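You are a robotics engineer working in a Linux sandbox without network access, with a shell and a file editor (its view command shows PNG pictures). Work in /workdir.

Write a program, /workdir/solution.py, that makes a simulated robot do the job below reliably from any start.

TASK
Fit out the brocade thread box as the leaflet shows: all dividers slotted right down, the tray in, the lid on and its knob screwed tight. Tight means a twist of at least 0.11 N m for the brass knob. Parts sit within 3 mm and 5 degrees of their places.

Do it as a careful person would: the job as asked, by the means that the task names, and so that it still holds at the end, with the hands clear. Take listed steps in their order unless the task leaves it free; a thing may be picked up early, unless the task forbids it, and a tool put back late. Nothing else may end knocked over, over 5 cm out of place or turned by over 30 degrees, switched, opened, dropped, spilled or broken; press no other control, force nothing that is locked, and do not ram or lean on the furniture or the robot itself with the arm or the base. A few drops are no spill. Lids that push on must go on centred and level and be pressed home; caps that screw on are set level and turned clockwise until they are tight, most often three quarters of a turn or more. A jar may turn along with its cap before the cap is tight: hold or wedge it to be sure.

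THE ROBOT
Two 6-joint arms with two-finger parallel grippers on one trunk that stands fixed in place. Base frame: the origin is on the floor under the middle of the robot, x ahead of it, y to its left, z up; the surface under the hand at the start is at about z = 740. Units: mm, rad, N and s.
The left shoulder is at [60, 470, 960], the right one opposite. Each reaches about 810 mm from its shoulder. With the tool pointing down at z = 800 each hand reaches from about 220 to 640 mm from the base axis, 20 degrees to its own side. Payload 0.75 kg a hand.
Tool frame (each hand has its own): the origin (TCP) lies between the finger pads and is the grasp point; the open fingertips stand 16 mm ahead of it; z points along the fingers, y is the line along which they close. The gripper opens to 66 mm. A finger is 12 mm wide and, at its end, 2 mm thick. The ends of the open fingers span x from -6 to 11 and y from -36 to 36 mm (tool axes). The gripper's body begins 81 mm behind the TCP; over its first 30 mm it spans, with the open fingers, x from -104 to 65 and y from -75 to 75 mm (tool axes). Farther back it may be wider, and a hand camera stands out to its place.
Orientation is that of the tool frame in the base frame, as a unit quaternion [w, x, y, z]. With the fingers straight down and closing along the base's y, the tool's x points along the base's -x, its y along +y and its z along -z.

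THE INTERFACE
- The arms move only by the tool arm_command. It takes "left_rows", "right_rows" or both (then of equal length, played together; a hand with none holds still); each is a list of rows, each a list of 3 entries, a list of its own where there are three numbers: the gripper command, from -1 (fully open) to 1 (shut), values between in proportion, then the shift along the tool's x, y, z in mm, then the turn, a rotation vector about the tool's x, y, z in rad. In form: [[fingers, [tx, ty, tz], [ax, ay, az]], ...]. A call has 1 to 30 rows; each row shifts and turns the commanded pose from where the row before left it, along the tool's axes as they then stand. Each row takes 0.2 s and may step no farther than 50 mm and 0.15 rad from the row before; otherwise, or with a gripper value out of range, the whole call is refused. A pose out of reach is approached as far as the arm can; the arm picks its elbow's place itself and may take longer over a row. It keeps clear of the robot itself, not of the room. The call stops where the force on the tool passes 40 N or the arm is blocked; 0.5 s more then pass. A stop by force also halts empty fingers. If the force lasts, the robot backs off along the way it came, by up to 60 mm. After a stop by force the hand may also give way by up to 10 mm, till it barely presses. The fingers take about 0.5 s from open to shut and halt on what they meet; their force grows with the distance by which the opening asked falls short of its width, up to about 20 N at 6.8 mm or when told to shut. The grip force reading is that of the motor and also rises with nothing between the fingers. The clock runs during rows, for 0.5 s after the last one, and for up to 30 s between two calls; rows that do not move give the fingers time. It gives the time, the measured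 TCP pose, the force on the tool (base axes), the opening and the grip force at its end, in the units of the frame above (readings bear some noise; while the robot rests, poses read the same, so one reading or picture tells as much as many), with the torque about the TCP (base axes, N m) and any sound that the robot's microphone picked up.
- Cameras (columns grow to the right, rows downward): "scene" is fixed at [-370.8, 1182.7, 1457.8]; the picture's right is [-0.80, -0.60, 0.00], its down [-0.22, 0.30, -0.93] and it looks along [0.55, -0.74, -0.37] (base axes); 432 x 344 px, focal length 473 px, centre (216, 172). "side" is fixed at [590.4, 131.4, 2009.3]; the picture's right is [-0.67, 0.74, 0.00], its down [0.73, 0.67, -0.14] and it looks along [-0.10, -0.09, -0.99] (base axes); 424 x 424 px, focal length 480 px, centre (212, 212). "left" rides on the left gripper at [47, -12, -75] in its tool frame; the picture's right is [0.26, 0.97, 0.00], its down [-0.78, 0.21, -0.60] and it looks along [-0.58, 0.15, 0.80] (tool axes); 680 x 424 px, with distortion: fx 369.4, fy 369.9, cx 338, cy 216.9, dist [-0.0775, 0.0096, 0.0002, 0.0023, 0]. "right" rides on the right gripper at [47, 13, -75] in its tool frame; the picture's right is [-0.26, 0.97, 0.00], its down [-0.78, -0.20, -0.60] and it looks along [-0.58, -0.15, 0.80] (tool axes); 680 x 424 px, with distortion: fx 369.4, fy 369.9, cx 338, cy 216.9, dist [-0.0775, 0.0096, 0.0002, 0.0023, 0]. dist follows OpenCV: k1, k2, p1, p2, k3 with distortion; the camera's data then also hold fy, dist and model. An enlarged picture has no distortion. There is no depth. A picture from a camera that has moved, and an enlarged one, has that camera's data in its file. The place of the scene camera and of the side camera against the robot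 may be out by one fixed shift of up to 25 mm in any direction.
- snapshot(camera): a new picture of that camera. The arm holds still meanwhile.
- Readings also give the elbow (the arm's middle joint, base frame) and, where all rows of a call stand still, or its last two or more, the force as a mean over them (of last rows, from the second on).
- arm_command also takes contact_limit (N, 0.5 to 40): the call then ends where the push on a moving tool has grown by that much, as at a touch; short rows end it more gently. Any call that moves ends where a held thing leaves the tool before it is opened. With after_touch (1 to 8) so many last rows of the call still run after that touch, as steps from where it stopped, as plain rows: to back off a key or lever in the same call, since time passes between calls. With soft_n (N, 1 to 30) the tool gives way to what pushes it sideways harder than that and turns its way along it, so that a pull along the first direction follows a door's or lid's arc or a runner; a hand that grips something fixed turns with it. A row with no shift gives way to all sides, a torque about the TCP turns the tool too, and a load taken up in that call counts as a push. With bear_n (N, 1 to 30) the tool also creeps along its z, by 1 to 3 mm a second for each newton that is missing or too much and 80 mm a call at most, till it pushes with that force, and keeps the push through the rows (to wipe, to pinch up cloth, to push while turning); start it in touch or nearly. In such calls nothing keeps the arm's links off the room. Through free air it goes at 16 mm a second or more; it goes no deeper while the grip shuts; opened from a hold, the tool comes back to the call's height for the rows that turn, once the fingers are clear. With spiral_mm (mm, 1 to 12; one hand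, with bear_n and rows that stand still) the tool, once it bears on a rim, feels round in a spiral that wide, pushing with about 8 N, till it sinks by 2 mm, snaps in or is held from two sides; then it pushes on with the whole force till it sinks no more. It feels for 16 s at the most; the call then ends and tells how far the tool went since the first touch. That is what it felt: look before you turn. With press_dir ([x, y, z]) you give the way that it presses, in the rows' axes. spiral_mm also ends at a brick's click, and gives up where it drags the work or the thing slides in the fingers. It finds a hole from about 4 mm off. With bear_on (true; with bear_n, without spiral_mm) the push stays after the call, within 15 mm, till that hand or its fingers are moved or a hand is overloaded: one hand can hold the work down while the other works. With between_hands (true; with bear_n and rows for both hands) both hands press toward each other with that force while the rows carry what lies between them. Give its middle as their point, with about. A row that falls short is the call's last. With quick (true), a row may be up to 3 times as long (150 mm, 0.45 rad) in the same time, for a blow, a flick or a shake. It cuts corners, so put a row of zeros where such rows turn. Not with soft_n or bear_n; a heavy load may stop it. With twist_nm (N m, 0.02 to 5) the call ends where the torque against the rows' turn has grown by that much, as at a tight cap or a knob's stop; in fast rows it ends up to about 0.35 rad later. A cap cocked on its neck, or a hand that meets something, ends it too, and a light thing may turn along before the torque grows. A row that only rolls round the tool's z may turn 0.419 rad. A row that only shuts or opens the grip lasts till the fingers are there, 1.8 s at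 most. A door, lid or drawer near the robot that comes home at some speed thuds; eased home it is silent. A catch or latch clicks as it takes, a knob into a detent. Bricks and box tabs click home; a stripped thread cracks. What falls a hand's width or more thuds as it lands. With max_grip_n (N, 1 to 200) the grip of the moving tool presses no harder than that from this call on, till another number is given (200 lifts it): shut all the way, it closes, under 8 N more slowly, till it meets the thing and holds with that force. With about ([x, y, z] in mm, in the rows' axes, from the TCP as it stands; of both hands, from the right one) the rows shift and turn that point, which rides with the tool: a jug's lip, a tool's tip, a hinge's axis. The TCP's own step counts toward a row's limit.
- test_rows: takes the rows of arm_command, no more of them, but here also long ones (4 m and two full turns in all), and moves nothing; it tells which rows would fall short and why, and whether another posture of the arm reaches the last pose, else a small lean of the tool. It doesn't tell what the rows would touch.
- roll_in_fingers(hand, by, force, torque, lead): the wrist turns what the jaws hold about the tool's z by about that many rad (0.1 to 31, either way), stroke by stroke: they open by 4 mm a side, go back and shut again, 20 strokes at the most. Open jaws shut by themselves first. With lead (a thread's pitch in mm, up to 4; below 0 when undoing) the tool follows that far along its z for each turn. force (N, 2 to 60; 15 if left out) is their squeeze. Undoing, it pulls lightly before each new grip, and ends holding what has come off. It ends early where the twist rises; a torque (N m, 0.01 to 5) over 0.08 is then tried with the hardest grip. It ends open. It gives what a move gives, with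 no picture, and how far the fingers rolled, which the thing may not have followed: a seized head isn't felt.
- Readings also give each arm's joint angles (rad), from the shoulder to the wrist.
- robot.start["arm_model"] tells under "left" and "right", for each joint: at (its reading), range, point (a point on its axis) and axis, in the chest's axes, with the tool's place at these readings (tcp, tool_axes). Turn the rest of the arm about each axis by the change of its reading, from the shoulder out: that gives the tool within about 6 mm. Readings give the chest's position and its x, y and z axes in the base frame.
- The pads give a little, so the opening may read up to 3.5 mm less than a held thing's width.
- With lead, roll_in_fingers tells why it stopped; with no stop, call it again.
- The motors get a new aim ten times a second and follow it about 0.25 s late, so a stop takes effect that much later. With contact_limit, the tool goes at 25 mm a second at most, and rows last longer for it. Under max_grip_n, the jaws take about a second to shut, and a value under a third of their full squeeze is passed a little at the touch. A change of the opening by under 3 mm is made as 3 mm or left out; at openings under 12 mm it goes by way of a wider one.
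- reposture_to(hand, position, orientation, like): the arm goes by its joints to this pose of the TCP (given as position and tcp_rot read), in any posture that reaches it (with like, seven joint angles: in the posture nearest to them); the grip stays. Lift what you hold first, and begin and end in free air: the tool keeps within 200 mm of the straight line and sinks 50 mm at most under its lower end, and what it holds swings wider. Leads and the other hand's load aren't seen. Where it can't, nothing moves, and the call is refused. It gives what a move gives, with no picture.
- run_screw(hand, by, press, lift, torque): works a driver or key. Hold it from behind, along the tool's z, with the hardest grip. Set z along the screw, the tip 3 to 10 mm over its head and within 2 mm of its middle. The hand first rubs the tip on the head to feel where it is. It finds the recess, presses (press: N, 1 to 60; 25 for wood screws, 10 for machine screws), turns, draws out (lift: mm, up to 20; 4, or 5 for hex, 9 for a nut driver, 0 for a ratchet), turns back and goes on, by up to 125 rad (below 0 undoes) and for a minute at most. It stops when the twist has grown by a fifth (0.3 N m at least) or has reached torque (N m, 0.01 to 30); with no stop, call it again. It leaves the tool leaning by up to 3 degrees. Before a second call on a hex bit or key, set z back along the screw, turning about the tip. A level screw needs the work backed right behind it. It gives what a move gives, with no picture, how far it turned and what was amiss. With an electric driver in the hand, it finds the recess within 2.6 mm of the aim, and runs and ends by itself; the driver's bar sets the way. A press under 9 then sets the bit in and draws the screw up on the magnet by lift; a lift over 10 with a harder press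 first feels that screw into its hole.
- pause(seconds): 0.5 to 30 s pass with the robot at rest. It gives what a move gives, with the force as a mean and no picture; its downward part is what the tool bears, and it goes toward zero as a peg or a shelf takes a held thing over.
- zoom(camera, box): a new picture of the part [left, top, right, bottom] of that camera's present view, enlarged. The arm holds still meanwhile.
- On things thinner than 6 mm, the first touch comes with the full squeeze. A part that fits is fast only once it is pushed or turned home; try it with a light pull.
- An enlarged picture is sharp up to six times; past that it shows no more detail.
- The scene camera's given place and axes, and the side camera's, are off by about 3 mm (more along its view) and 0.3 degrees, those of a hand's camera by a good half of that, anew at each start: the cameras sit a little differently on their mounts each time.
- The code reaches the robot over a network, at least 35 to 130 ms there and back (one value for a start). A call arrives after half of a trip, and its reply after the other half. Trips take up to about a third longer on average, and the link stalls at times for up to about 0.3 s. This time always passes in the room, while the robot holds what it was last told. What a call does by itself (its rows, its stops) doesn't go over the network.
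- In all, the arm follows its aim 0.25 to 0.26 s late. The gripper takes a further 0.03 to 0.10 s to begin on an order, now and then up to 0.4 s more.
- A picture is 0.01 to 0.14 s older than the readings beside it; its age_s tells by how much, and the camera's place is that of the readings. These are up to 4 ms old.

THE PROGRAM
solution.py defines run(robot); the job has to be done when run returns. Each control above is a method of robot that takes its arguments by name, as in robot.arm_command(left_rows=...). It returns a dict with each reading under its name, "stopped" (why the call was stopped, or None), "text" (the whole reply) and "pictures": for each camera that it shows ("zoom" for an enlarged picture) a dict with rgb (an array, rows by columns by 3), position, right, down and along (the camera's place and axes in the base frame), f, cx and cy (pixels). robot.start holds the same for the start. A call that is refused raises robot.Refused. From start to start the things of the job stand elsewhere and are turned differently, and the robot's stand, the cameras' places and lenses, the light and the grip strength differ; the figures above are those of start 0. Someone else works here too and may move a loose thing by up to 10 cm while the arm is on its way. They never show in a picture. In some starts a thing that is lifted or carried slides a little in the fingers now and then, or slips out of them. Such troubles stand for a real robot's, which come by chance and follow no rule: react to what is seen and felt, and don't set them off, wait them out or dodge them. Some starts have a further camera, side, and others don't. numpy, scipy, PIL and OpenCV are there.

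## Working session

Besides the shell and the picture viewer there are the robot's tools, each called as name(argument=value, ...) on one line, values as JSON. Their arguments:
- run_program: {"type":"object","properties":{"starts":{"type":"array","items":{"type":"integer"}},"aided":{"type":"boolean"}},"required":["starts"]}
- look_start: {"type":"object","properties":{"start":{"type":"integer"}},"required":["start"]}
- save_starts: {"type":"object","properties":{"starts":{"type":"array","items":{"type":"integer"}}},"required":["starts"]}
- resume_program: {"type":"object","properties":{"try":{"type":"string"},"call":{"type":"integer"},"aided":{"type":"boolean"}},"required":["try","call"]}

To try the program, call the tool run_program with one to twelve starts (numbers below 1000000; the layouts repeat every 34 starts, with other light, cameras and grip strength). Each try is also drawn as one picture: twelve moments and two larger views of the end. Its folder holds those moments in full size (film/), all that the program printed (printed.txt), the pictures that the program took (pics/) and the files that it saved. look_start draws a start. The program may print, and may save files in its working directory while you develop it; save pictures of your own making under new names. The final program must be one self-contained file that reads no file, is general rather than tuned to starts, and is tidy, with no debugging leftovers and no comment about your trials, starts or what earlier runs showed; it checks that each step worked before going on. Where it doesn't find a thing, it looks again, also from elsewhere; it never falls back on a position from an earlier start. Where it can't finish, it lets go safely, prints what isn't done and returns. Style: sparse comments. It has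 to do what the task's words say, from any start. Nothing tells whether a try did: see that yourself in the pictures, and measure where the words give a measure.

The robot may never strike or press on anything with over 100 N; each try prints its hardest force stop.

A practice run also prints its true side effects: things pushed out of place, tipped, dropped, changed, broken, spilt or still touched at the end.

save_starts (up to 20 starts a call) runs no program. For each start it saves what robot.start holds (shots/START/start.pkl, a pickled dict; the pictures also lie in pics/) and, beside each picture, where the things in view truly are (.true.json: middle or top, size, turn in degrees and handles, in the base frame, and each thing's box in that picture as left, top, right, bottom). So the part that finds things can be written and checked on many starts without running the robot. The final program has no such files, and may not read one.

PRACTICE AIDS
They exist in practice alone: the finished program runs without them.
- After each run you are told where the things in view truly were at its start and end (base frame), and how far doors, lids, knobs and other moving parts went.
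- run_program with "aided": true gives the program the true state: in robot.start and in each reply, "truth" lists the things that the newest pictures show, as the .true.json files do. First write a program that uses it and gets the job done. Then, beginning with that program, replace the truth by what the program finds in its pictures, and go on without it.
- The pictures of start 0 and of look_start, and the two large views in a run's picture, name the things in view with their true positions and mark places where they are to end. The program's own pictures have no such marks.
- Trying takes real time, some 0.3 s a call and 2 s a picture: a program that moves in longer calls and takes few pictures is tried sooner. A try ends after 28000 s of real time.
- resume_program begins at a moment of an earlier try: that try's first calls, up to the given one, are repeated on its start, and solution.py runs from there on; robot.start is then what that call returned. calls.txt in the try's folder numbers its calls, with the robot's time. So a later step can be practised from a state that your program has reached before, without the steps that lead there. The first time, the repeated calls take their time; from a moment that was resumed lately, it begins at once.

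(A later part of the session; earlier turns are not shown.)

run_program(starts=[1020,1021,1022,1023,1024,1025,1026,1027,1028,1029])

```text
start 1020: the program ran to its end; ended at 1533 s after 788 calls; force stops 0; side effects: none; picture: runs/098_start1020/film.png
truly, at the start (base frame, mm): low divider middle [365.0, 200.0, 757.0], turned -90.0 degrees; cross divider middle [405.0, 200.0, 766.0], turned -90.0 degrees; low divider middle [445.0, 200.0, 757.0], turned -90.0 degrees; cross divider middle [485.0, 200.0, 766.0], turned -90.0 degrees; long divider middle [525.0, 200.0, 766.0], turned -90.0 degrees; low divider middle [565.0, 200.0, 757.0], turned -90.0 degrees; cross divider middle [605.0, 200.0, 766.0], turned -90.0 degrees; long divider middle [645.0, 200.0, 766.0], turned -90.0 degrees; lift-out tray middle [394.0, -393.0, 759.0], turned -69.0 degrees; brocade lid middle [595.0, -320.0, 768.0], turned -92.0 degrees; brass knob middle [336.0, -106.0, 755.0], turned -170.0 degrees; brocade thread box middle [525.0, -60.0, 785.0], turned -90.0 degrees; cartonnage board middle [505.0, -60.0, 749.0], turned -90.0 degrees
truly, at the end (base frame, mm): low divider middle [359.0, -48.0, 804.0], turned -24.0 degrees; cross divider middle [358.0, -48.0, 770.0], turned -24.0 degrees; low divider middle [378.0, -6.0, 804.0], turned -24.0 degrees; cross divider middle [377.0, -6.0, 770.0], turned -24.0 degrees; long divider middle [358.0, 3.0, 770.0], turned -114.0 degrees; low divider middle [397.0, 37.0, 804.0], turned -22.0 degrees; cross divider middle [396.0, 37.0, 770.0], turned -24.0 degrees; long divider middle [397.0, -15.0, 770.0], turned -114.0 degrees; lift-out tray middle [378.0, -6.0, 803.0], turned -114.0 degrees; brocade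 lid middle [378.0, -5.0, 828.0], turned -115.0 degrees; brass knob middle [378.0, -5.0, 838.0], turned 85.0 degrees
All parts are fitted and the knob is tight.

start 1021: the program ran to its end; ended at 1432 s after 722 calls; force stops 0; side effects: none; picture: runs/098_start1021/film.png
truly, at the start (base frame, mm): low divider middle [415.0, 300.0, 757.0], turned -90.0 degrees; cross divider middle [455.0, 300.0, 766.0], turned -90.0 degrees; low divider middle [495.0, 300.0, 757.0], turned -90.0 degrees; cross divider middle [535.0, 300.0, 766.0], turned -90.0 degrees; long divider middle [575.0, 300.0, 766.0], turned -90.0 degrees; low divider middle [615.0, 300.0, 757.0], turned -90.0 degrees; cross divider middle [655.0, 300.0, 766.0], turned -90.0 degrees; long divider middle [695.0, 300.0, 766.0], turned -90.0 degrees; lift-out tray middle [465.0, -220.0, 759.0], turned -87.0 degrees; brocade lid middle [645.0, -220.0, 768.0], turned -92.0 degrees; brass knob middle [414.0, -85.0, 755.0], turned 132.0 degrees; brocade thread box middle [575.0, 40.0, 785.0], turned -90.0 degrees; cartonnage board middle [555.0, 40.0, 749.0], turned -90.0 degrees
truly, at the end (base frame, mm): low divider middle [423.0, 39.0, 804.0], turned -24.0 degrees; cross divider middle [423.0, 39.0, 770.0], turned -24.0 degrees; low divider middle [442.0, 82.0, 804.0], turned -24.0 degrees; cross divider middle [441.0, 83.0, 770.0], turned -24.0 degrees; long divider middle [421.0, 91.0, 770.0], turned -113.0 degrees; low divider middle [460.0, 125.0, 804.0], turned -23.0 degrees; cross divider middle [460.0, 126.0, 770.0], turned -23.0 degrees; long divider middle [461.0, 74.0, 770.0], turned -113.0 degrees; lift-out tray middle [442.0, 82.0, 803.0], turned -113.0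 degrees; brocade lid middle [576.0, -74.0, 762.0], turned -107.0 degrees; brass knob middle [496.0, 401.0, 755.0], turned -101.0 degrees
Looking for the tray again: a part slipped out of the right hand.
Looking for the lid again: a part slipped out of the right hand.
Looking for the lid again: something is in the way over the lid.
Looking for the lid again: something is in the way over the lid.
Looking for the lid again: something is in the way over the lid.
Looking for the lid again: something is in the way over the lid.
Looking for the lid again: something is in the way over the lid.
Stopped: the lid could not be fitted
Not fitted: lid, knob

start 1022: the program ran to its end; ended at 1607 s after 794 calls; force stops 0; side effects: none; picture: runs/098_start1022/film.png
truly, at the start (base frame, mm): low divider middle [465.0, 350.0, 757.0], turned -90.0 degrees; cross divider middle [505.0, 350.0, 766.0], turned -90.0 degrees; low divider middle [545.0, 350.0, 757.0], turned -90.0 degrees; cross divider middle [585.0, 350.0, 766.0], turned -90.0 degrees; long divider middle [625.0, 350.0, 766.0], turned -90.0 degrees; low divider middle [665.0, 350.0, 757.0], turned -90.0 degrees; cross divider middle [705.0, 350.0, 766.0], turned -90.0 degrees; long divider middle [745.0, 350.0, 766.0], turned -90.0 degrees; lift-out tray middle [519.0, -245.0, 759.0], turned -102.0 degrees; brocade lid middle [695.0, -170.0, 768.0], turned -92.0 degrees; brass knob middle [416.0, -33.0, 755.0], turned 21.0 degrees; brocade thread box middle [625.0, 90.0, 785.0], turned -90.0 degrees; cartonnage board middle [605.0, 90.0, 749.0], turned -90.0 degrees
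truly, at the end (base frame, mm): low divider middle [451.0, -15.0, 804.0], turned 153.0 degrees; cross divider middle [451.0, -17.0, 770.0], turned 154.0 degrees; low divider middle [471.0, 26.0, 804.0], turned -26.0 degrees; cross divider middle [472.0, 26.0, 770.0], turned -26.0 degrees; long divider middle [452.0, 35.0, 770.0], turned -116.0 degrees; low divider middle [492.0, 69.0, 804.0], turned -27.0 degrees; cross divider middle [492.0, 68.0, 770.0], turned -26.0 degrees; long divider middle [491.0, 16.0, 770.0], turned -116.0 degrees; lift-out tray middle [472.0, 26.0, 803.0], turned -116.0 degrees; brocade lid middle [472.0, 25.0, 828.0], turned -116.0 degrees; brass knob middle [472.0, 25.0, 838.0], turned -93.0 degrees
All parts are fitted and the knob is tight.

start 1023: the program ran to its end; ended at 1727 s after 853 calls; force stops 0; side effects: none; picture: runs/098_start1023/film.png
truly, at the start (base frame, mm): low divider middle [365.0, 250.0, 757.0], turned -90.0 degrees; cross divider middle [405.0, 250.0, 766.0], turned -90.0 degrees; low divider middle [445.0, 250.0, 757.0], turned -90.0 degrees; cross divider middle [485.0, 250.0, 766.0], turned -90.0 degrees; long divider middle [525.0, 250.0, 766.0], turned -90.0 degrees; low divider middle [565.0, 250.0, 757.0], turned -90.0 degrees; cross divider middle [605.0, 250.0, 766.0], turned -90.0 degrees; long divider middle [645.0, 250.0, 766.0], turned -90.0 degrees; lift-out tray middle [422.0, -227.0, 759.0], turned 80.0 degrees; brocade lid middle [595.0, -270.0, 768.0], turned -92.0 degrees; brass knob middle [341.0, -65.0, 755.0], turned -89.0 degrees; brocade thread box middle [525.0, -10.0, 785.0], turned -90.0 degrees; cartonnage board middle [505.0, -10.0, 749.0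], turned -90.0 degrees
truly, at the end (base frame, mm): low divider middle [361.0, -40.0, 804.0], turned -27.0 degrees; cross divider middle [360.0, -40.0, 770.0], turned -27.0 degrees; low divider middle [382.0, 2.0, 804.0], turned -27.0 degrees; cross divider middle [380.0, 2.0, 770.0], turned -27.0 degrees; long divider middle [361.0, 12.0, 770.0], turned -117.0 degrees; low divider middle [402.0, 44.0, 805.0], turned -27.0 degrees; cross divider middle [402.0, 44.0, 770.0], turned -27.0 degrees; long divider middle [400.0, -8.0, 770.0], turned -117.0 degrees; lift-out tray middle [382.0, 2.0, 803.0], turned 63.0 degrees; brocade lid middle [381.0, 2.0, 828.0], turned -117.0 degrees; brass knob middle [381.0, 2.0, 838.0], turned 117.0 degrees
Looking for the knob again: a part slipped out of the right hand.
All parts are fitted and the knob is tight.

start 1024: the program ran to its end; ended at 1458 s after 737 calls; force stops 0; side effects: none; picture: runs/098_start1024/film.png
truly, at the start (base frame, mm): low divider middle [365.0, 250.0, 757.0], turned -90.0 degrees; cross divider middle [405.0, 250.0, 766.0], turned -90.0 degrees; low divider middle [445.0, 250.0, 757.0], turned -90.0 degrees; cross divider middle [485.0, 250.0, 766.0], turned -90.0 degrees; long divider middle [525.0, 250.0, 766.0], turned -90.0 degrees; low divider middle [565.0, 250.0, 757.0], turned -90.0 degrees; cross divider middle [605.0, 250.0, 766.0], turned -90.0 degrees; long divider middle [645.0, 250.0, 766.0], turned -90.0 degrees; lift-out tray middle [415.0, -270.0, 759.0], turned -87.0 degrees; brocade lid middle [595.0, -270.0, 768.0], turned -92.0 degrees; brass knob middle [335.0, -95.0, 755.0], turned -24.0 degrees; brocade thread box middle [525.0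, -10.0, 785.0], turned -90.0 degrees; cartonnage board middle [505.0, -10.0, 749.0], turned -90.0 degrees
truly, at the end (base frame, mm): low divider middle [350.0, 10.0, 804.0], turned -11.0 degrees; cross divider middle [350.0, 10.0, 770.0], turned -11.0 degrees; low divider middle [360.0, 55.0, 804.0], turned -11.0 degrees; cross divider middle [359.0, 57.0, 770.0], turned -12.0 degrees; long divider middle [338.0, 61.0, 770.0], turned -101.0 degrees; low divider middle [369.0, 102.0, 804.0], turned -10.0 degrees; cross divider middle [368.0, 103.0, 770.0], turned -11.0 degrees; long divider middle [380.0, 53.0, 770.0], turned -101.0 degrees; lift-out tray middle [359.0, 56.0, 803.0], turned -101.0 degrees; brocade lid middle [359.0, 56.0, 828.0], turned -102.0 degrees; brass knob middle [359.0, 56.0, 838.0], turned 101.0 degrees
All parts are fitted and the knob is tight.

start 1025: the program ran to its end; ended at 1471 s after 706 calls; force stops 0; side effects: none; picture: runs/098_start1025/film.png
truly, at the start (base frame, mm): low divider middle [465.0, 300.0, 757.0], turned -90.0 degrees; cross divider middle [505.0, 300.0, 766.0], turned -90.0 degrees; low divider middle [545.0, 300.0, 757.0], turned -90.0 degrees; cross divider middle [585.0, 300.0, 766.0], turned -90.0 degrees; long divider middle [625.0, 300.0, 766.0], turned -90.0 degrees; low divider middle [665.0, 300.0, 757.0], turned -90.0 degrees; cross divider middle [705.0, 300.0, 766.0], turned -90.0 degrees; long divider middle [745.0, 300.0, 766.0], turned -90.0 degrees; lift-out tray middle [515.0, -220.0, 759.0], turned -87.0 degrees; brocade lid middle [695.0, -220.0, 768.0], turned -92.0 degrees; brass knob middle [466.0, -52.0, 755.0], turned -17.0 degrees; brocade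 thread box middle [625.0, 40.0, 785.0], turned -90.0 degrees; cartonnage board middle [605.0, 40.0, 749.0], turned -90.0 degrees
truly, at the end (base frame, mm): low divider middle [461.0, 306.0, 757.0], turned -90.0 degrees; cross divider middle [468.0, -41.0, 770.0], turned -180.0 degrees; low divider middle [541.0, 306.0, 757.0], turned -90.0 degrees; cross divider middle [468.0, 6.0, 770.0], turned 0.0 degrees; long divider middle [446.0, 6.0, 770.0], turned -90.0 degrees; low divider middle [661.0, 307.0, 757.0], turned -90.0 degrees; cross divider middle [467.0, 53.0, 770.0], turned 1.0 degrees; long divider middle [489.0, 6.0, 770.0], turned -90.0 degrees; lift-out tray middle [469.0, 6.0, 803.0], turned -90.0 degrees; brocade lid middle [692.0, -213.0, 768.0], turned -92.0 degrees; brass knob middle [462.0, 185.0, 755.0], turned 22.0 degrees
Looking for the tray again: a part slipped out of the left hand.
Looking for the tray again: the tray is not where it was.
Looking for the tray again: the tray is not where it was.
Looking for the tray again: the tray is not where it was.
Looking for the tray again: the tray is not where it was.
Stopped: the tray could not be fitted
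Not fitted: tray, low, low, low, lid, knob

start 1026: the program ran to its end; ended at 1559 s after 774 calls; force stops 0; side effects: none; picture: runs/098_start1026/film.png
truly, at the start (base frame, mm): low divider middle [415.0, 300.0, 757.0], turned -90.0 degrees; cross divider middle [455.0, 300.0, 766.0], turned -90.0 degrees; low divider middle [495.0, 300.0, 757.0], turned -90.0 degrees; cross divider middle [535.0, 300.0, 766.0], turned -90.0 degrees; long divider middle [575.0, 300.0, 766.0], turned -90.0 degrees; low divider middle [615.0, 300.0, 757.0], turned -90.0 degrees; cross divider middle [655.0, 300.0, 766.0], turned -90.0 degrees; long divider middle [695.0, 300.0, 766.0], turned -90.0 degrees; lift-out tray middle [457.0, -317.0, 759.0], turned 81.0 degrees; brocade lid middle [645.0, -220.0, 768.0], turned -92.0 degrees; brass knob middle [380.0, 1.0, 755.0], turned 113.0 degrees; brocade thread box middle [575.0, 40.0, 785.0], turned -90.0 degrees; cartonnage board middle [555.0, 40.0, 749.0], turned -90.0 degrees
truly, at the end (base frame, mm): low divider middle [403.0, -35.0, 804.0], turned 156.0 degrees; cross divider middle [403.0, -34.0, 770.0], turned -23.0 degrees; low divider middle [422.0, 8.0, 805.0], turned -22.0 degrees; cross divider middle [422.0, 9.0, 770.0], turned -24.0 degrees; long divider middle [402.0, 17.0, 770.0], turned -114.0 degrees; low divider middle [441.0, 51.0, 804.0], turned -24.0 degrees; cross divider middle [441.0, 52.0, 770.0], turned -24.0 degrees; long divider middle [442.0, 0.0, 770.0], turned -114.0 degrees; lift-out tray middle [422.0, 8.0, 803.0], turned 66.0 degrees; brocade lid middle [422.0, 9.0, 828.0], turned -114.0 degrees; brass knob middle [422.0, 9.0, 838.0], turned -44.0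 degrees
All parts are fitted and the knob is tight.

start 1027: the program ran to its end; ended at 1402 s after 698 calls; force stops 0; side effects: none; picture: runs/098_start1027/film.png
truly, at the start (base frame, mm): low divider middle [315.0, 250.0, 757.0], turned -90.0 degrees; cross divider middle [355.0, 250.0, 766.0], turned -90.0 degrees; low divider middle [395.0, 250.0, 757.0], turned -90.0 degrees; cross divider middle [435.0, 250.0, 766.0], turned -90.0 degrees; long divider middle [475.0, 250.0, 766.0], turned -90.0 degrees; low divider middle [515.0, 250.0, 757.0], turned -90.0 degrees; cross divider middle [555.0, 250.0, 766.0], turned -90.0 degrees; long divider middle [595.0, 250.0, 766.0], turned -90.0 degrees; lift-out tray middle [352.0, -357.0, 759.0], turned 72.0 degrees; brocade lid middle [545.0, -270.0, 768.0], turned -92.0 degrees; brass knob middle [275.0, -155.0, 755.0], turned -25.0 degrees; brocade thread box middle [475.0, -10.0, 785.0], turned -90.0 degrees; cartonnage board middle [455.0, -10.0, 749.0], turned -90.0 degrees
truly, at the end (base frame, mm): low divider middle [318.0, -38.0, 804.0], turned -27.0 degrees; cross divider middle [318.0, -37.0, 770.0], turned -27.0 degrees; low divider middle [339.0, 5.0, 804.0], turned -26.0 degrees; cross divider middle [339.0, 5.0, 770.0], turned -27.0 degrees; long divider middle [320.0, 14.0, 770.0], turned -117.0 degrees; low divider middle [360.0, 46.0, 804.0], turned -26.0 degrees; cross divider middle [360.0, 46.0, 770.0], turned -27.0 degrees; long divider middle [358.0, -5.0, 770.0], turned -117.0 degrees; lift-out tray middle [339.0, 5.0, 803.0], turned 63.0 degrees; brocade lid middle [339.0, 5.0, 828.0], turned -117.0 degrees; brass knob middle [339.0, 5.0, 838.0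], turned -149.0 degrees
All parts are fitted and the knob is tight.

start 1028: the program ran to its end; ended at 1465 s after 749 calls; force stops 0; side effects: none; picture: runs/098_start1028/film.png
truly, at the start (base frame, mm): low divider middle [415.0, 200.0, 757.0], turned -90.0 degrees; cross divider middle [455.0, 200.0, 766.0], turned -90.0 degrees; low divider middle [495.0, 200.0, 757.0], turned -90.0 degrees; cross divider middle [535.0, 200.0, 766.0], turned -90.0 degrees; long divider middle [575.0, 200.0, 766.0], turned -90.0 degrees; low divider middle [615.0, 200.0, 757.0], turned -90.0 degrees; cross divider middle [655.0, 200.0, 766.0], turned -90.0 degrees; long divider middle [695.0, 200.0, 766.0], turned -90.0 degrees; lift-out tray middle [465.0, -320.0, 759.0], turned -87.0 degrees; brocade lid middle [645.0, -320.0, 768.0], turned -92.0 degrees; brass knob middle [371.0, -111.0, 755.0], turned 158.0 degrees; brocade thread box middle [575.0, -60.0, 785.0], turned -90.0 degrees; cartonnage board middle [555.0, -60.0, 749.0], turned -90.0 degrees
truly, at the end (base frame, mm): low divider middle [403.0, -55.0, 804.0], turned -25.0 degrees; cross divider middle [402.0, -55.0, 770.0], turned -25.0 degrees; low divider middle [423.0, -12.0, 805.0], turned -25.0 degrees; cross divider middle [422.0, -12.0, 770.0], turned -25.0 degrees; long divider middle [403.0, -3.0, 770.0], turned -115.0 degrees; low divider middle [442.0, 30.0, 804.0], turned -25.0 degrees; cross divider middle [442.0, 31.0, 770.0], turned -25.0 degrees; long divider middle [441.0, -21.0, 770.0], turned -115.0 degrees; lift-out tray middle [422.0, -12.0, 803.0], turned -115.0 degrees; brocade lid middle [423.0, -11.0, 828.0], turned -115.0 degrees; brass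 knob middle [423.0, -11.0, 838.0], turned 25.0 degrees
All parts are fitted and the knob is tight.

start 1029: the program ran to its end; ended at 1600 s after 770 calls; force stops 0; side effects: none; picture: runs/098_start1029/film.png
truly, at the start (base frame, mm): low divider middle [315.0, 300.0, 757.0], turned -90.0 degrees; cross divider middle [355.0, 300.0, 766.0], turned -90.0 degrees; low divider middle [395.0, 300.0, 757.0], turned -90.0 degrees; cross divider middle [435.0, 300.0, 766.0], turned -90.0 degrees; long divider middle [475.0, 300.0, 766.0], turned -90.0 degrees; low divider middle [515.0, 300.0, 757.0], turned -90.0 degrees; cross divider middle [555.0, 300.0, 766.0], turned -90.0 degrees; long divider middle [595.0, 300.0, 766.0], turned -90.0 degrees; lift-out tray middle [352.0, -239.0, 759.0], turned -106.0 degrees; brocade lid middle [545.0, -220.0, 768.0], turned -92.0 degrees; brass knob middle [322.0, -47.0, 755.0], turned -151.0 degrees; brocade thread box middle [475.0, 40.0, 785.0], turned -90.0 degrees; cartonnage board middle [455.0, 40.0, 749.0], turned -90.0 degrees
truly, at the end (base frame, mm): low divider middle [327.0, -51.0, 804.0], turned 155.0 degrees; cross divider middle [327.0, -51.0, 770.0], turned 154.0 degrees; low divider middle [347.0, -9.0, 804.0], turned -24.0 degrees; cross divider middle [347.0, -9.0, 770.0], turned -26.0 degrees; long divider middle [327.0, 0.0, 770.0], turned -116.0 degrees; low divider middle [367.0, 33.0, 804.0], turned -26.0 degrees; cross divider middle [367.0, 34.0, 770.0], turned -26.0 degrees; long divider middle [366.0, -18.0, 770.0], turned -116.0 degrees; lift-out tray middle [347.0, -9.0, 803.0], turned -116.0 degrees; brocade lid middle [347.0, -10.0, 828.0], turned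 -116.0 degrees; brass knob middle [347.0, -10.0, 838.0], turned 6.0 degrees
All parts are fitted and the knob is tight.
```

View /workdir/runs/098_start1021/film.png

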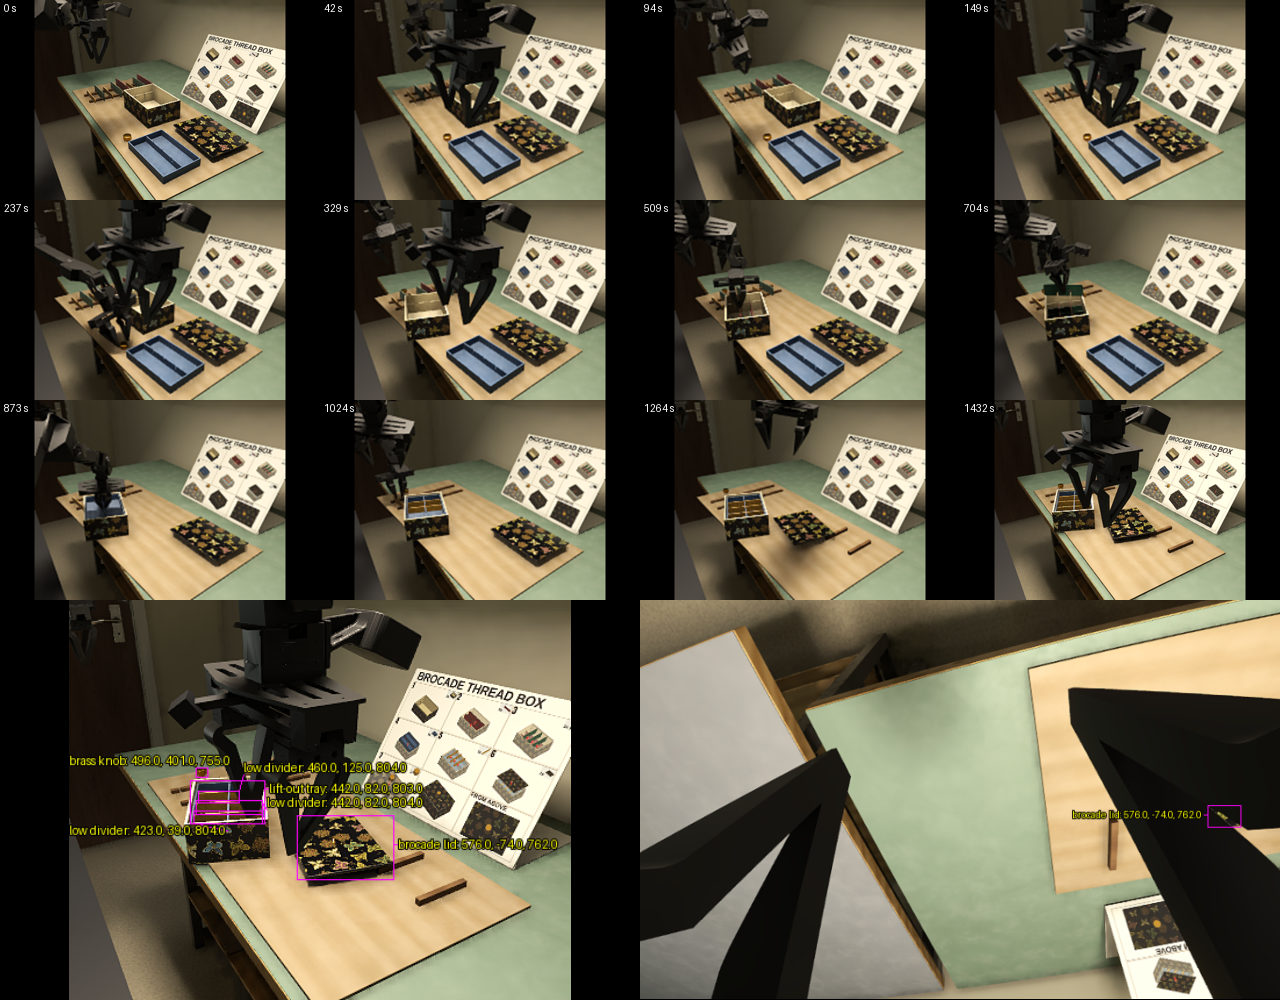

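View /workdir/runs/098_start1025/film.png

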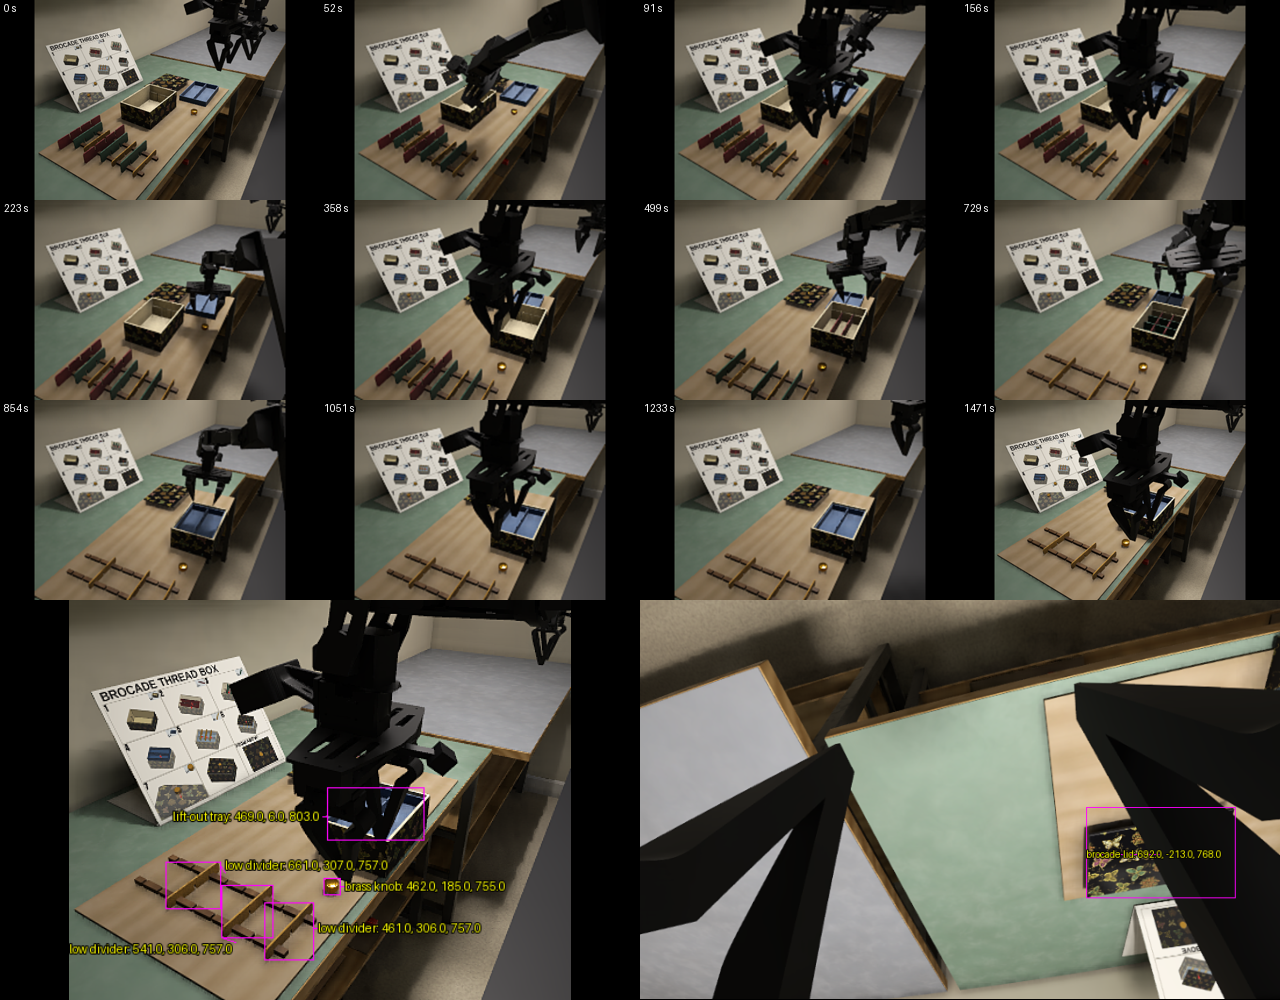

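```bash
cd /workdir && sed -n '/def nearer/,/def rise/p' src/e_cell.py; sed -n '/def spot/,/def knob_near/p' src/e_cell.py; sed -n '/def set_aside/,/def retry/p' src/g_job.py; cat tools/mont.py; for s in 1021 1025; do ls runs/098_start$s/pics/*.png | sed 's/.*\///' | sort -n | tail -42 | tr '\n' ' '; echo; done; cat tools/mock.py | head -60; cat tools/dropper.py; cat exp_slip.py
```

```text
    def nearer(self, p):
        return self.left if p[1] > 0 else self.right

    def of_kind(self, kind):
        return [t for t in self.things if t.kind == kind]

    def inside(self, P):
        """How far within the board's outline the points are."""
        P = apply(inv(self.rack.T), P)[..., :2]
        return np.minimum(P - BOARD[0], BOARD[1] - P).min(-1)

    def ground(self, thing, P):
        """The height of what a thing stands on at each of these places; one that has fallen may be on the box or the lid."""
        z = np.full(len(P), self.floor) - (BOARD_HEIGHT * (self.inside(P) < -8) if self.rack else 0)
        if thing is self.lid:
            z[np.linalg.norm((P - self.rest.p)[:, :2], axis=1) < 50 if self.rest else ...] = self.floor + LID_REST
        if self.rest and thing in (self.tray, self.lid, self.knob):
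            under, size = (self.lid, LID) if thing is self.knob else (self.box, BOX)
            z[(np.abs(apply(inv(under.T), P)[:, :2]) < size[:2] / 2).all(1)] = under.p[2] + size[2]
        return z

    def grounded(self, view, thing, T):
        """The pose T of a standing thing, moved along the sight line to the height of what it stands on."""
        z, top = self.ground(thing, T[None, :3, 3])[0], thing.shape.corners[-1, 2]
        point = apply(T, top * UP)
        T = pose(view.on_plane(view.project(point), z + top)[0] - point) @ T
        return level(T, RAIL[2] / 2 if thing.kind in DIVIDERS else top)

    def rise(self, arm, z=CLEAR):
    def spot(self, view, thing, near=None):
        """The pose at which a view best shows a thing standing on the board, or None."""
        step, turn, slack, score, count, tinted = SEARCH[thing.kind]
        spots = grid((200, -600), (820, 560), step)
        spots[:, 2] = self.ground(thing, spots)
        if near is not None:
            spots = spots[np.linalg.norm((spots - near)[:, :2], axis=1) < 70]
        if self.rack:
            spots = spots[(self.inside(spots) > -70) & (apply(inv(self.rack.T), spots)[:, 1] < BOARD[1, 1] + 10)]
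        best, high = Fit(None, None), spots[:, 2] > self.floor + LID_REST + 1
        for places in (spots[~high], spots[high]):
            for T in islice(sweep(view, thing.shape, places, np.radians(np.arange(0, 180, turn)), slack), 8):
                found = self.measure(view, thing, (.6 * step, min(.6 * turn, 4)), (3., .8) if self.places else (6., 2.), T=T)
                if not found.good(score, count) or found.score * found.count <= best.score * best.count:
                    continue
                if thing.shape.hue is None or tint(view, thing.shape, found.T) @ thing.shape.hue > tinted:
                    best = found
        return best.T

    def searching(self, thing, views):
        """Pictures in which to look for a thing: those at hand, where it last was, and then all over."""
        yield from views
        for turn in (0, 25, -25):
            if thing in self.things:
                yield self.survey(self.nearer(thing.p), thing.p, turn)
            for arm in self.arms[::1 if thing.kind in DIVIDERS else -1]:
                for aim in OVERVIEWS[arm.name]:
                    yield self.survey(arm, aim, turn)

    def find(self, thing, views=()):
        """Finds a thing that stands on the board; a second look, aimed at it, has to bear it out."""
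        for view in self.searching(thing, views):
            T = self.spot(view, thing)
            if T is not None:
                view = self.survey(self.nearer(T[:3, 3]), T[:3, 3], 0, 450)
                T = self.spot(view, thing, T[:3, 3])
            if T is not None:
                thing.put(self.grounded(view, thing, T))
                if thing not in self.things:
                    self.things.append(thing)
                return view
        raise Trouble(f'the {thing.kind} was not found')

    def knob_near(self, p):
    def set_aside(self, part, boxes):
        """Moves a part to a spot clear of the boxes from which it can be fitted to the last, or toward such a spot."""
        spots = grid((200, -600), (820, 560), 15, self.floor)
        spots = spots[self.inside(spots) > (27 if part is self.knob else 45)]
        others = [t for t in self.things if t is not part and not t.done] + [self.rest]
        seats, upright = boxes[-1].T @ self.seats_in_box(part), part is self.knob
        fittings = seats[:, None] @ grasps_of(part.kind, upright)[0]
        fitters = [arm for arm in self.arms if np.isfinite(arm.strain(fittings, 30)).any()]
        options, barred, (grasps, leans) = [], self.barred(part), grasps_of(part.hold)
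        for turn in np.arange(8) * np.pi / 4:
            ghost = Thing(part.kind, turned((0, 0, 0), turn))
            room = np.min([gap(ghost, t, spots) - (25 if t is self.box else 0) for t in others], 0)
            free, places, room = spots[room > 12], shifted(ghost.T, spots[room > 12]), room[room > 12]
            later = self.efforts(part.kind, places, seats, upright).min((1, 2, 3))
            margin = np.min([gap(ghost, box, free) for box in boxes] + [gap(ghost, boxes[-1], free) - 25], 0)
            later[margin < 15] = np.inf
            later += np.maximum(40 - margin, 0) / 2
            for arm in fitters:
                leeway = gap(ghost, self.box, free + 90 * unit((arm.shoulder - free) * [1, 1, 0]))
                relay = 60 + (leans + arm.strain(places[:, None] @ grasps, 30)).min(1)
                later = np.where(leeway > 45, np.minimum(later, relay), later)
            costs = (self.efforts(part.hold, part.T, places) + barred).min((0, 2)) + later
            options += zip(costs + np.maximum(40 - room, 0) / 2, places)
        for cost, T in sorted(options, key=lambda o: o[0])[:40]:
            way = np.isfinite(cost) and self.choose(part, T[None])
            if way:
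                log('aside', cost, show(T))  #dev
                self.park(way[0].mate)
                self.take(way[0], part, way[1])
                self.set_down(way[0], part, T)
                return True
        raise Trouble(f'the {part.kind} is out of reach')

    def retry(self, part, attempt):
import sys,cv2,numpy as np
out=sys.argv[1]; cols=int(sys.argv[2]); sc=float(sys.argv[3]); fs=sys.argv[4:]
ims=[]
for f in fs:
    im=cv2.imread(f)
    im=cv2.resize(im,None,fx=sc,fy=sc,interpolation=cv2.INTER_AREA if sc<1 else cv2.INTER_CUBIC)
    cv2.putText(im,f.split('/')[-1][:-4],(2,12),0,0.45,(0,255,255),1)
    ims.append(im)
h=max(i.shape[0] for i in ims); w=max(i.shape[1] for i in ims)
ims=[np.pad(i,((0,h-i.shape[0]),(0,w-i.shape[1]),(0,0))) for i in ims]
while len(ims)%cols: ims.append(np.zeros_like(ims[0]))
cv2.imwrite(out,np.vstack([np.hstack(ims[r:r+cols]) for r in range(0,len(ims),cols)]))
494_zoom.png 505_zoom.png 522_zoom.png 525_zoom.png 528_zoom.png 542_zoom.png 557_zoom.png 560_zoom.png 563_zoom.png 577_zoom.png 596_zoom.png 599_zoom.png 601_zoom.png 603_zoom.png 616_zoom.png 618_zoom.png 620_zoom.png 625_zoom.png 629_zoom.png 642_right.png 645_right.png 650_zoom.png 653_zoom.png 666_right.png 669_right.png 674_zoom.png 677_zoom.png 690_right.png 694_right.png 699_zoom.png 702_zoom.png 714_right.png 717_right.png 722_zoom.png 725_zoom.png 737_right.png 740_right.png 745_zoom.png 748_zoom.png 761_right.png 764_right.png 768_left.png 
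596_left.png 600_right.png 605_left.png 610_zoom.png 614_left.png 617_left.png 621_right.png 625_left.png 629_right.png 634_left.png 638_right.png 642_left.png 645_left.png 648_left.png 651_left.png 654_left.png 657_left.png 661_left.png 665_right.png 668_right.png 672_left.png 676_right.png 680_left.png 683_left.png 686_left.png 690_left.png 695_zoom.png 699_left.png 702_left.png 706_right.png 710_left.png 714_right.png 718_left.png 723_right.png 727_left.png 730_left.png 735_zoom.png 739_left.png 742_left.png 746_right.png 750_left.png 753_left.png 
# kinematic dry run: perfect world, checks reach, joint limits and clashes
exec(open('/workdir/tools/dev.py').read())
sys.path.append('/workdir/tools'); from lay import layout
import inspect, traceback
VERB=os.environ.get('V'); notes={}; info=[]
def log(*a):
    if VERB and a[0].strip() in VERB.split(','): print('  ',*a)
    if a[0]=='=====': info.append('%s:%s%s/%s'%(a[1][:2],a[2][0].upper(),a[3].split()[1].split('.')[0],a[4].split()[1]))
    if a[0]=='draw': info.append('DRAW%s'%np.round(a[4][:2]).astype(int))
    if a[0]=='aside': info.append('ASIDE '+a[2])
    if a[0]=='dragged': info.append('->'+a[1])
def show(T): return '%d,%d,%d'%(T[0,3],T[1,3],np.degrees(yaw_of(T)))
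def showd(d): return ''
def checkpoint(*a): pass
def where():
    return '<'.join([f.function for f in inspect.stack(0)[2:12] if f.function not in ('clash','measure','arm_command','rows','follow','glide','settle','bring','<lambda>','retry','finish','arrange','<module>','one','fit_part')][:3])
def note(what,v=0):
    k=what+' @'+where(); notes[k]=max(notes.get(k,0),round(float(v)))
class Fake:
    Refused=RuntimeError
    def __init__(s,start):
        s.start=start; s.kin={n:Arm(s,n) for n in HANDS}; s.open={n:66. for n in HANDS}; s.tw=0; s.calls=0; s.pics=0; s.nrows=0; s.job=None
    def reply(s):
        r={'stopped':None}
        for n,k in s.kin.items():
            T=k.chain(k.q)[0]; x,y,z,w=Rotation.from_matrix(T[:3,:3]).as_quat(); q=np.zeros(7); q[JOINTS]=k.q
            r.update({n+'_tcp_rot':[w,x,y,z],n+'_position':T[:3,3],n+'_joint angles':q,n+'_opening':s.open[n],n+'_force':[0,0,0],n+'_ft_torque':[0,0,s.tw]})
        return r
    def pause(s,seconds): s.calls+=1; return s.reply()
    def arm_command(s,**k):
        s.calls+=1; n='left' if 'left_rows' in k else 'right'; a=s.kin[n]; rows=k[n+'_rows']; assert 1<=len(rows)<=30
        s.nrows+=len(rows); T=a.chain(a.q)[0]; arm=s.job.arms[HANDS.index(n)]
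        fn=[f.function for f in inspect.stack(0)[1:5]]
        if rows[0][0]<1: s.open[n]=arm.width
        elif 'grip' in fn:
            caller=inspect.stack(0)[fn.index('grip')+2]; L=caller.frame.f_locals
            s.open[n]={'drop':0,'screw_on':25,'tighten':25}.get(caller.function,L.get('width'))
        if 'tighten' in fn: s.tw=s.tw+.03 if rows[0][0]==1 else 0
        for i,(g,t,r) in enumerate(rows):
            assert np.linalg.norm(t)<=50 and np.linalg.norm(r)<=(.419 if not(r[0] or r[1]) else .15),(t,r)
            T=nudge(T,np.r_[t,r]); q=a.solve(T,a.q)
            if q is None: note('unreachable'); continue
            over=np.maximum(a.limits[:,0]-q,q-a.limits[:,1])
            if over.max()>0: note('limit%d'%over.argmax(),over.max()*1000)
            a.q=q
            if i%2==0 and np.linalg.norm(t)>3: s.clash(n,arm,T)
        if 'bear_n' in k and 'rub' in fn:
            part=[t for t in s.job.things if t.carrier is arm][0]; z=(T@part.rel)[2,3]
            to={'set_down':746,'put_lid':818.5,'screw_on':834}[fn[fn.index('rub')+1]]
            a.q=a.solve(raised(T,to-z),a.q)
        r=s.reply()
        if 'twist_nm' in k: r['stopped']='snug'
        return r
    def clash(s,n,arm,T):
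        held=[t for t in s.job.things if t.carrier is arm]
        for t in s.job.things+([s.job.rest] if s.job.rest else []):
            if t.carrier in s.job.arms or np.linalg.norm(t.p-T[:3,3])>330 or (t is s.job.rest and not s.job.lid.done): continue
            P=apply(t.T,t.shape.points)
            blocks=GRIPPER[1:]+[[[0,-s.open[n]/2,0],[0,s.open[n]/2,0]]]; blocks[-1]=GRIPPER[-1]
            Q=apply(inv(T),P)[:,None]; d=np.minimum(Q-blocks[:,0],blocks[:,1]-Q).min(2)
def true_card(c, part):
    t = c.robot.snapshot(camera='scene')['truth']
    a = [a for a in t if a['name'].startswith(part.kind)]
    return min(a, key=lambda a: np.linalg.norm(a['centre'] - part.middle))
def dropper(c, h, aside=(0, 0), tip=0.):
    real = c.rise
    def rise(a, z=CLEAR):
        if a.load:
            del c.rise
            T = a.tool(a.goal)
            U = a.drawn_in(raised(T, z - T[2, 3]))
            a.glide(between(T, U, (h - 20) / (z - T[2, 3])), 25, 0, 0)
            if any(aside): a.glide(pose((*aside, 0)) @ a.tool(a.goal), 20, 0, 0)
            if tip: a.glide(a.tool(a.goal) @ pose(R=rot([tip, 0, 0])), 20, 0, 0)
            log('DROP', '%.0f' % h)
            w = a.load
            a.grip(w + 4)
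            a.glide(raised(a.tool(a.goal), 30), 25, 0, 0)
            a.grip(0)
            raise Slipped('let go on purpose')
        real(a, z)
    c.rise = rise
def fix(c):
    for a in c.arms: a.__dict__.setdefault('gentle', False)
def main(robot):
    c = restore(robot, STATE)
    for a in c.arms: a.read(robot.start); a.rebase()
    c.knob.attach(c.left); c.knob.put(turned(c.left.T[:3, 3] - 22 * UP, 0))
    try:
        c.recover(c.knob); c.fit_all()
    except Trouble: log(_tb.format_exc()); print('trouble')
    c.tidy_up(); leans(c, 'tidied')
```

```bash
cd /workdir && p=runs/098_start1021/pics; python3 tools/mont.py /tmp/m1.png 3 .7 $p/625_zoom.png $p/629_zoom.png $p/642_right.png $p/645_right.png $p/650_zoom.png $p/653_zoom.png $p/666_right.png $p/674_zoom.png $p/677_zoom.png $p/745_zoom.png $p/748_zoom.png $p/764_right.png; p=runs/098_start1025/pics; ls $p/*.png | sed 's/.*\///' | sort -n | awk -F_ '$1>370 && $1<600' | tr '\n' ' '; awk '$1>355 && $1<470 {printf "%s %s %s; ", $1,$2,$4}' runs/098_start1025/calls.txt | sed 's/arm_command//g'; echo; awk '$1>570 && $1<660 {printf "%s %s %s; ", $1,$2,$4}' runs/098_start1021/calls.txt | sed 's/arm_command//g'
```

```text
378_zoom.png 381_zoom.png 384_zoom.png 398_zoom.png 404_zoom.png 415_zoom.png 420_zoom.png 424_zoom.png 431_right.png 438_zoom.png 442_zoom.png 455_zoom.png 461_zoom.png 466_right.png 468_zoom.png 471_right.png 473_zoom.png 478_zoom.png 481_zoom.png 486_left.png 496_left.png 499_left.png 503_right.png 507_left.png 512_zoom.png 517_left.png 520_left.png 524_right.png 528_left.png 532_right.png 537_left.png 541_right.png 545_left.png 548_left.png 551_left.png 554_left.png 557_left.png 561_left.png 564_left.png 568_right.png 571_right.png 575_left.png 579_right.png 584_left.png 587_left.png 590_left.png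 593_left.png 596_left.png 356 694.8 zoom; 357 698.3 ; 358 700.9 ; 359 703.5 ; 360 706.2 ; 361 707.4 ; 362 710.4 ; 363 711.3 ; 364 712.9 ; 365 714.1 ; 366 715.3 pause; 367 715.4 zoom; 368 718.7 ; 369 721.3 ; 370 724.3 ; 371 725.5 pause; 372 725.5 zoom; 373 728.5 ; 374 729.7 pause; 375 729.8 zoom; 376 731.1 ; 377 734.3 ; 378 736.9 ; 379 740.1 ; 380 742.7 ; 381 743.9 pause; 382 744.0 snapshot; 383 745.1 ; 384 747.9 ; 385 749.7 ; 386 752.2 ; 387 754.9 ; 388 756.0 pause; 389 756.1 zoom; 390 759.8 ; 391 762.5 ; 392 763.6 pause; 393 763.7 zoom; 394 767.3 ; 395 769.9 ; 396 772.5 ; 397 775.1 ; 398 778.5 ; 399 781.1 ; 400 786.7 ; 401 790.1 ; 402 792.7 ; 403 797.4 ; 404 798.5 pause; 405 798.6 zoom; 406 802.7 ; 407 803.5 ; 408 805.1 ; 409 806.3 ; 410 807.5 pause; 411 807.5 zoom; 412 810.7 ; 413 813.1 ; 414 814.3 pause; 415 814.4 snapshot; 416 815.5 pause; 417 815.6 zoom; 418 817.1 ; 419 818.3 pause; 420 818.4 snapshot; 421 819.5 pause; 422 819.6 zoom; 423 821.9 ; 424 824.5 ; 425 828.3 ; 426 829.5 pause; 427 829.6 zoom; 428 832.2 ; 429 833.3 pause; 430 833.4 zoom; 431 834.6 ; 432 837.8 ; 433 841.1 ; 434 842.2 pause; 435 842.3 snapshot; 436 843.4 ; 437 846.2 ; 438 847.2 ; 439 848.8 ; 440 849.9 ; 441 853.6 ; 442 856.8 ; 443 858.0 pause; 444 858.0 snapshot; 445 862.9 ; 446 864.1 pause; 447 864.2 snapshot; 448 869.3 ; 449 872.5 ; 450 873.7 pause; 451 873.8 snapshot; 452 880.1 ; 453 882.9 ; 454 884.1 pause; 455 884.2 snapshot; 456 889.1 ; 457 891.7 ; 458 893.9 ; 459 895.1 pause; 460 895.1 zoom; 461 899.0 ; 462 901.1 ; 463 902.4 pause; 464 902.5 snapshot; 465 908.0 ; 466 909.2 pause; 467 909.3 snapshot; 468 914.9 ; 469 918.1 ; 
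571 1139.2 pause; 572 1139.3 zoom; 573 1140.4 ; 574 1143.6 ; 575 1146.3 ; 576 1149.1 ; 577 1152.1 ; 578 1153.2 ; 579 1155.8 ; 580 1157.5 ; 581 1160.0 ; 582 1163.0 ; 583 1166.1 ; 584 1167.3 pause; 585 1167.5 snapshot; 586 1171.6 ; 587 1172.8 pause; 588 1173.0 snapshot; 589 1176.9 ; 590 1179.7 ; 591 1181.5 ; 592 1182.7 pause; 593 1182.8 zoom; 594 1186.0 ; 595 1187.2 pause; 596 1187.3 zoom; 597 1188.5 ; 598 1191.7 ; 599 1194.6 ; 600 1197.6 ; 601 1200.2 ; 602 1201.1 ; 603 1202.7 ; 604 1204.4 ; 605 1207.4 ; 606 1210.5 ; 607 1211.7 pause; 608 1211.8 snapshot; 609 1215.9 ; 610 1217.2 pause; 611 1217.3 snapshot; 612 1221.2 ; 613 1223.8 ; 614 1225.7 ; 615 1226.9 pause; 616 1227.0 zoom; 617 1230.2 ; 618 1231.5 pause; 619 1231.6 zoom; 620 1232.9 ; 621 1236.2 ; 622 1238.9 ; 623 1241.9 ; 624 1244.6 ; 625 1247.2 ; 626 1248.0 ; 627 1249.7 ; 628 1251.3 ; 629 1254.4 ; 630 1257.4 ; 631 1258.6 pause; 632 1258.8 snapshot; 633 1262.7 ; 634 1263.9 pause; 635 1264.0 snapshot; 636 1268.0 ; 637 1270.6 ; 638 1272.5 ; 639 1273.7 pause; 640 1273.8 zoom; 641 1276.8 ; 642 1278.0 pause; 643 1278.1 zoom; 644 1279.4 ; 645 1282.7 ; 646 1285.3 ; 647 1288.0 ; 648 1291.0 ; 649 1291.8 ; 650 1293.5 ; 651 1295.1 ; 652 1298.2 ; 653 1301.2 ; 654 1302.4 pause; 655 1302.6 snapshot; 656 1306.4 ; 657 1307.7 pause; 658 1307.8 snapshot; 659 1311.5 ; 
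```

View /tmp/m1.png

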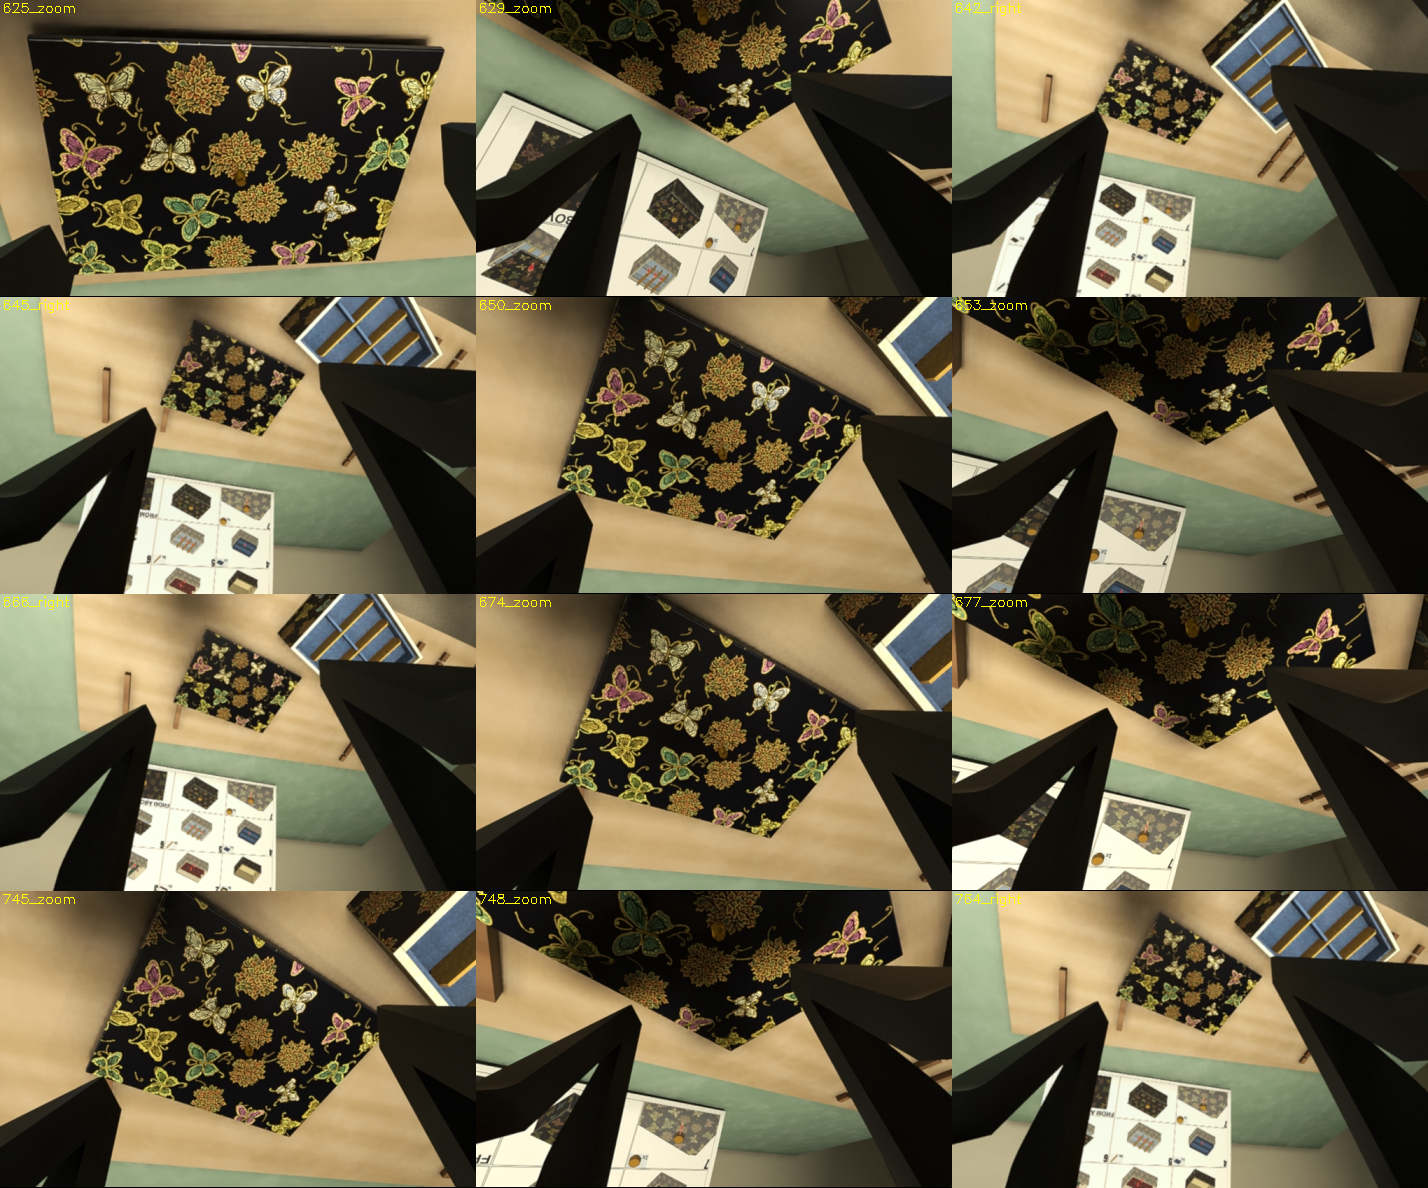

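```bash
cd /workdir && p=runs/098_start1025/pics; python3 tools/mont.py /tmp/m2.png 4 .55 $p/420_zoom.png $p/424_zoom.png $p/431_right.png $p/438_zoom.png $p/442_zoom.png $p/455_zoom.png $p/461_zoom.png $p/466_right.png $p/468_zoom.png $p/471_right.png $p/473_zoom.png $p/478_zoom.png $p/481_zoom.png $p/486_left.png $p/496_left.png $p/499_left.png $p/503_right.png $p/507_left.png $p/512_zoom.png $p/517_left.png; cat runs/098_start1025/printed.txt
```

```text
Looking for the tray again: a part slipped out of the left hand.
Looking for the tray again: the tray is not where it was.
Looking for the tray again: the tray is not where it was.
Looking for the tray again: the tray is not where it was.
Looking for the tray again: the tray is not where it was.
Stopped: the tray could not be fitted
Not fitted: tray, low, low, low, lid, knob
```

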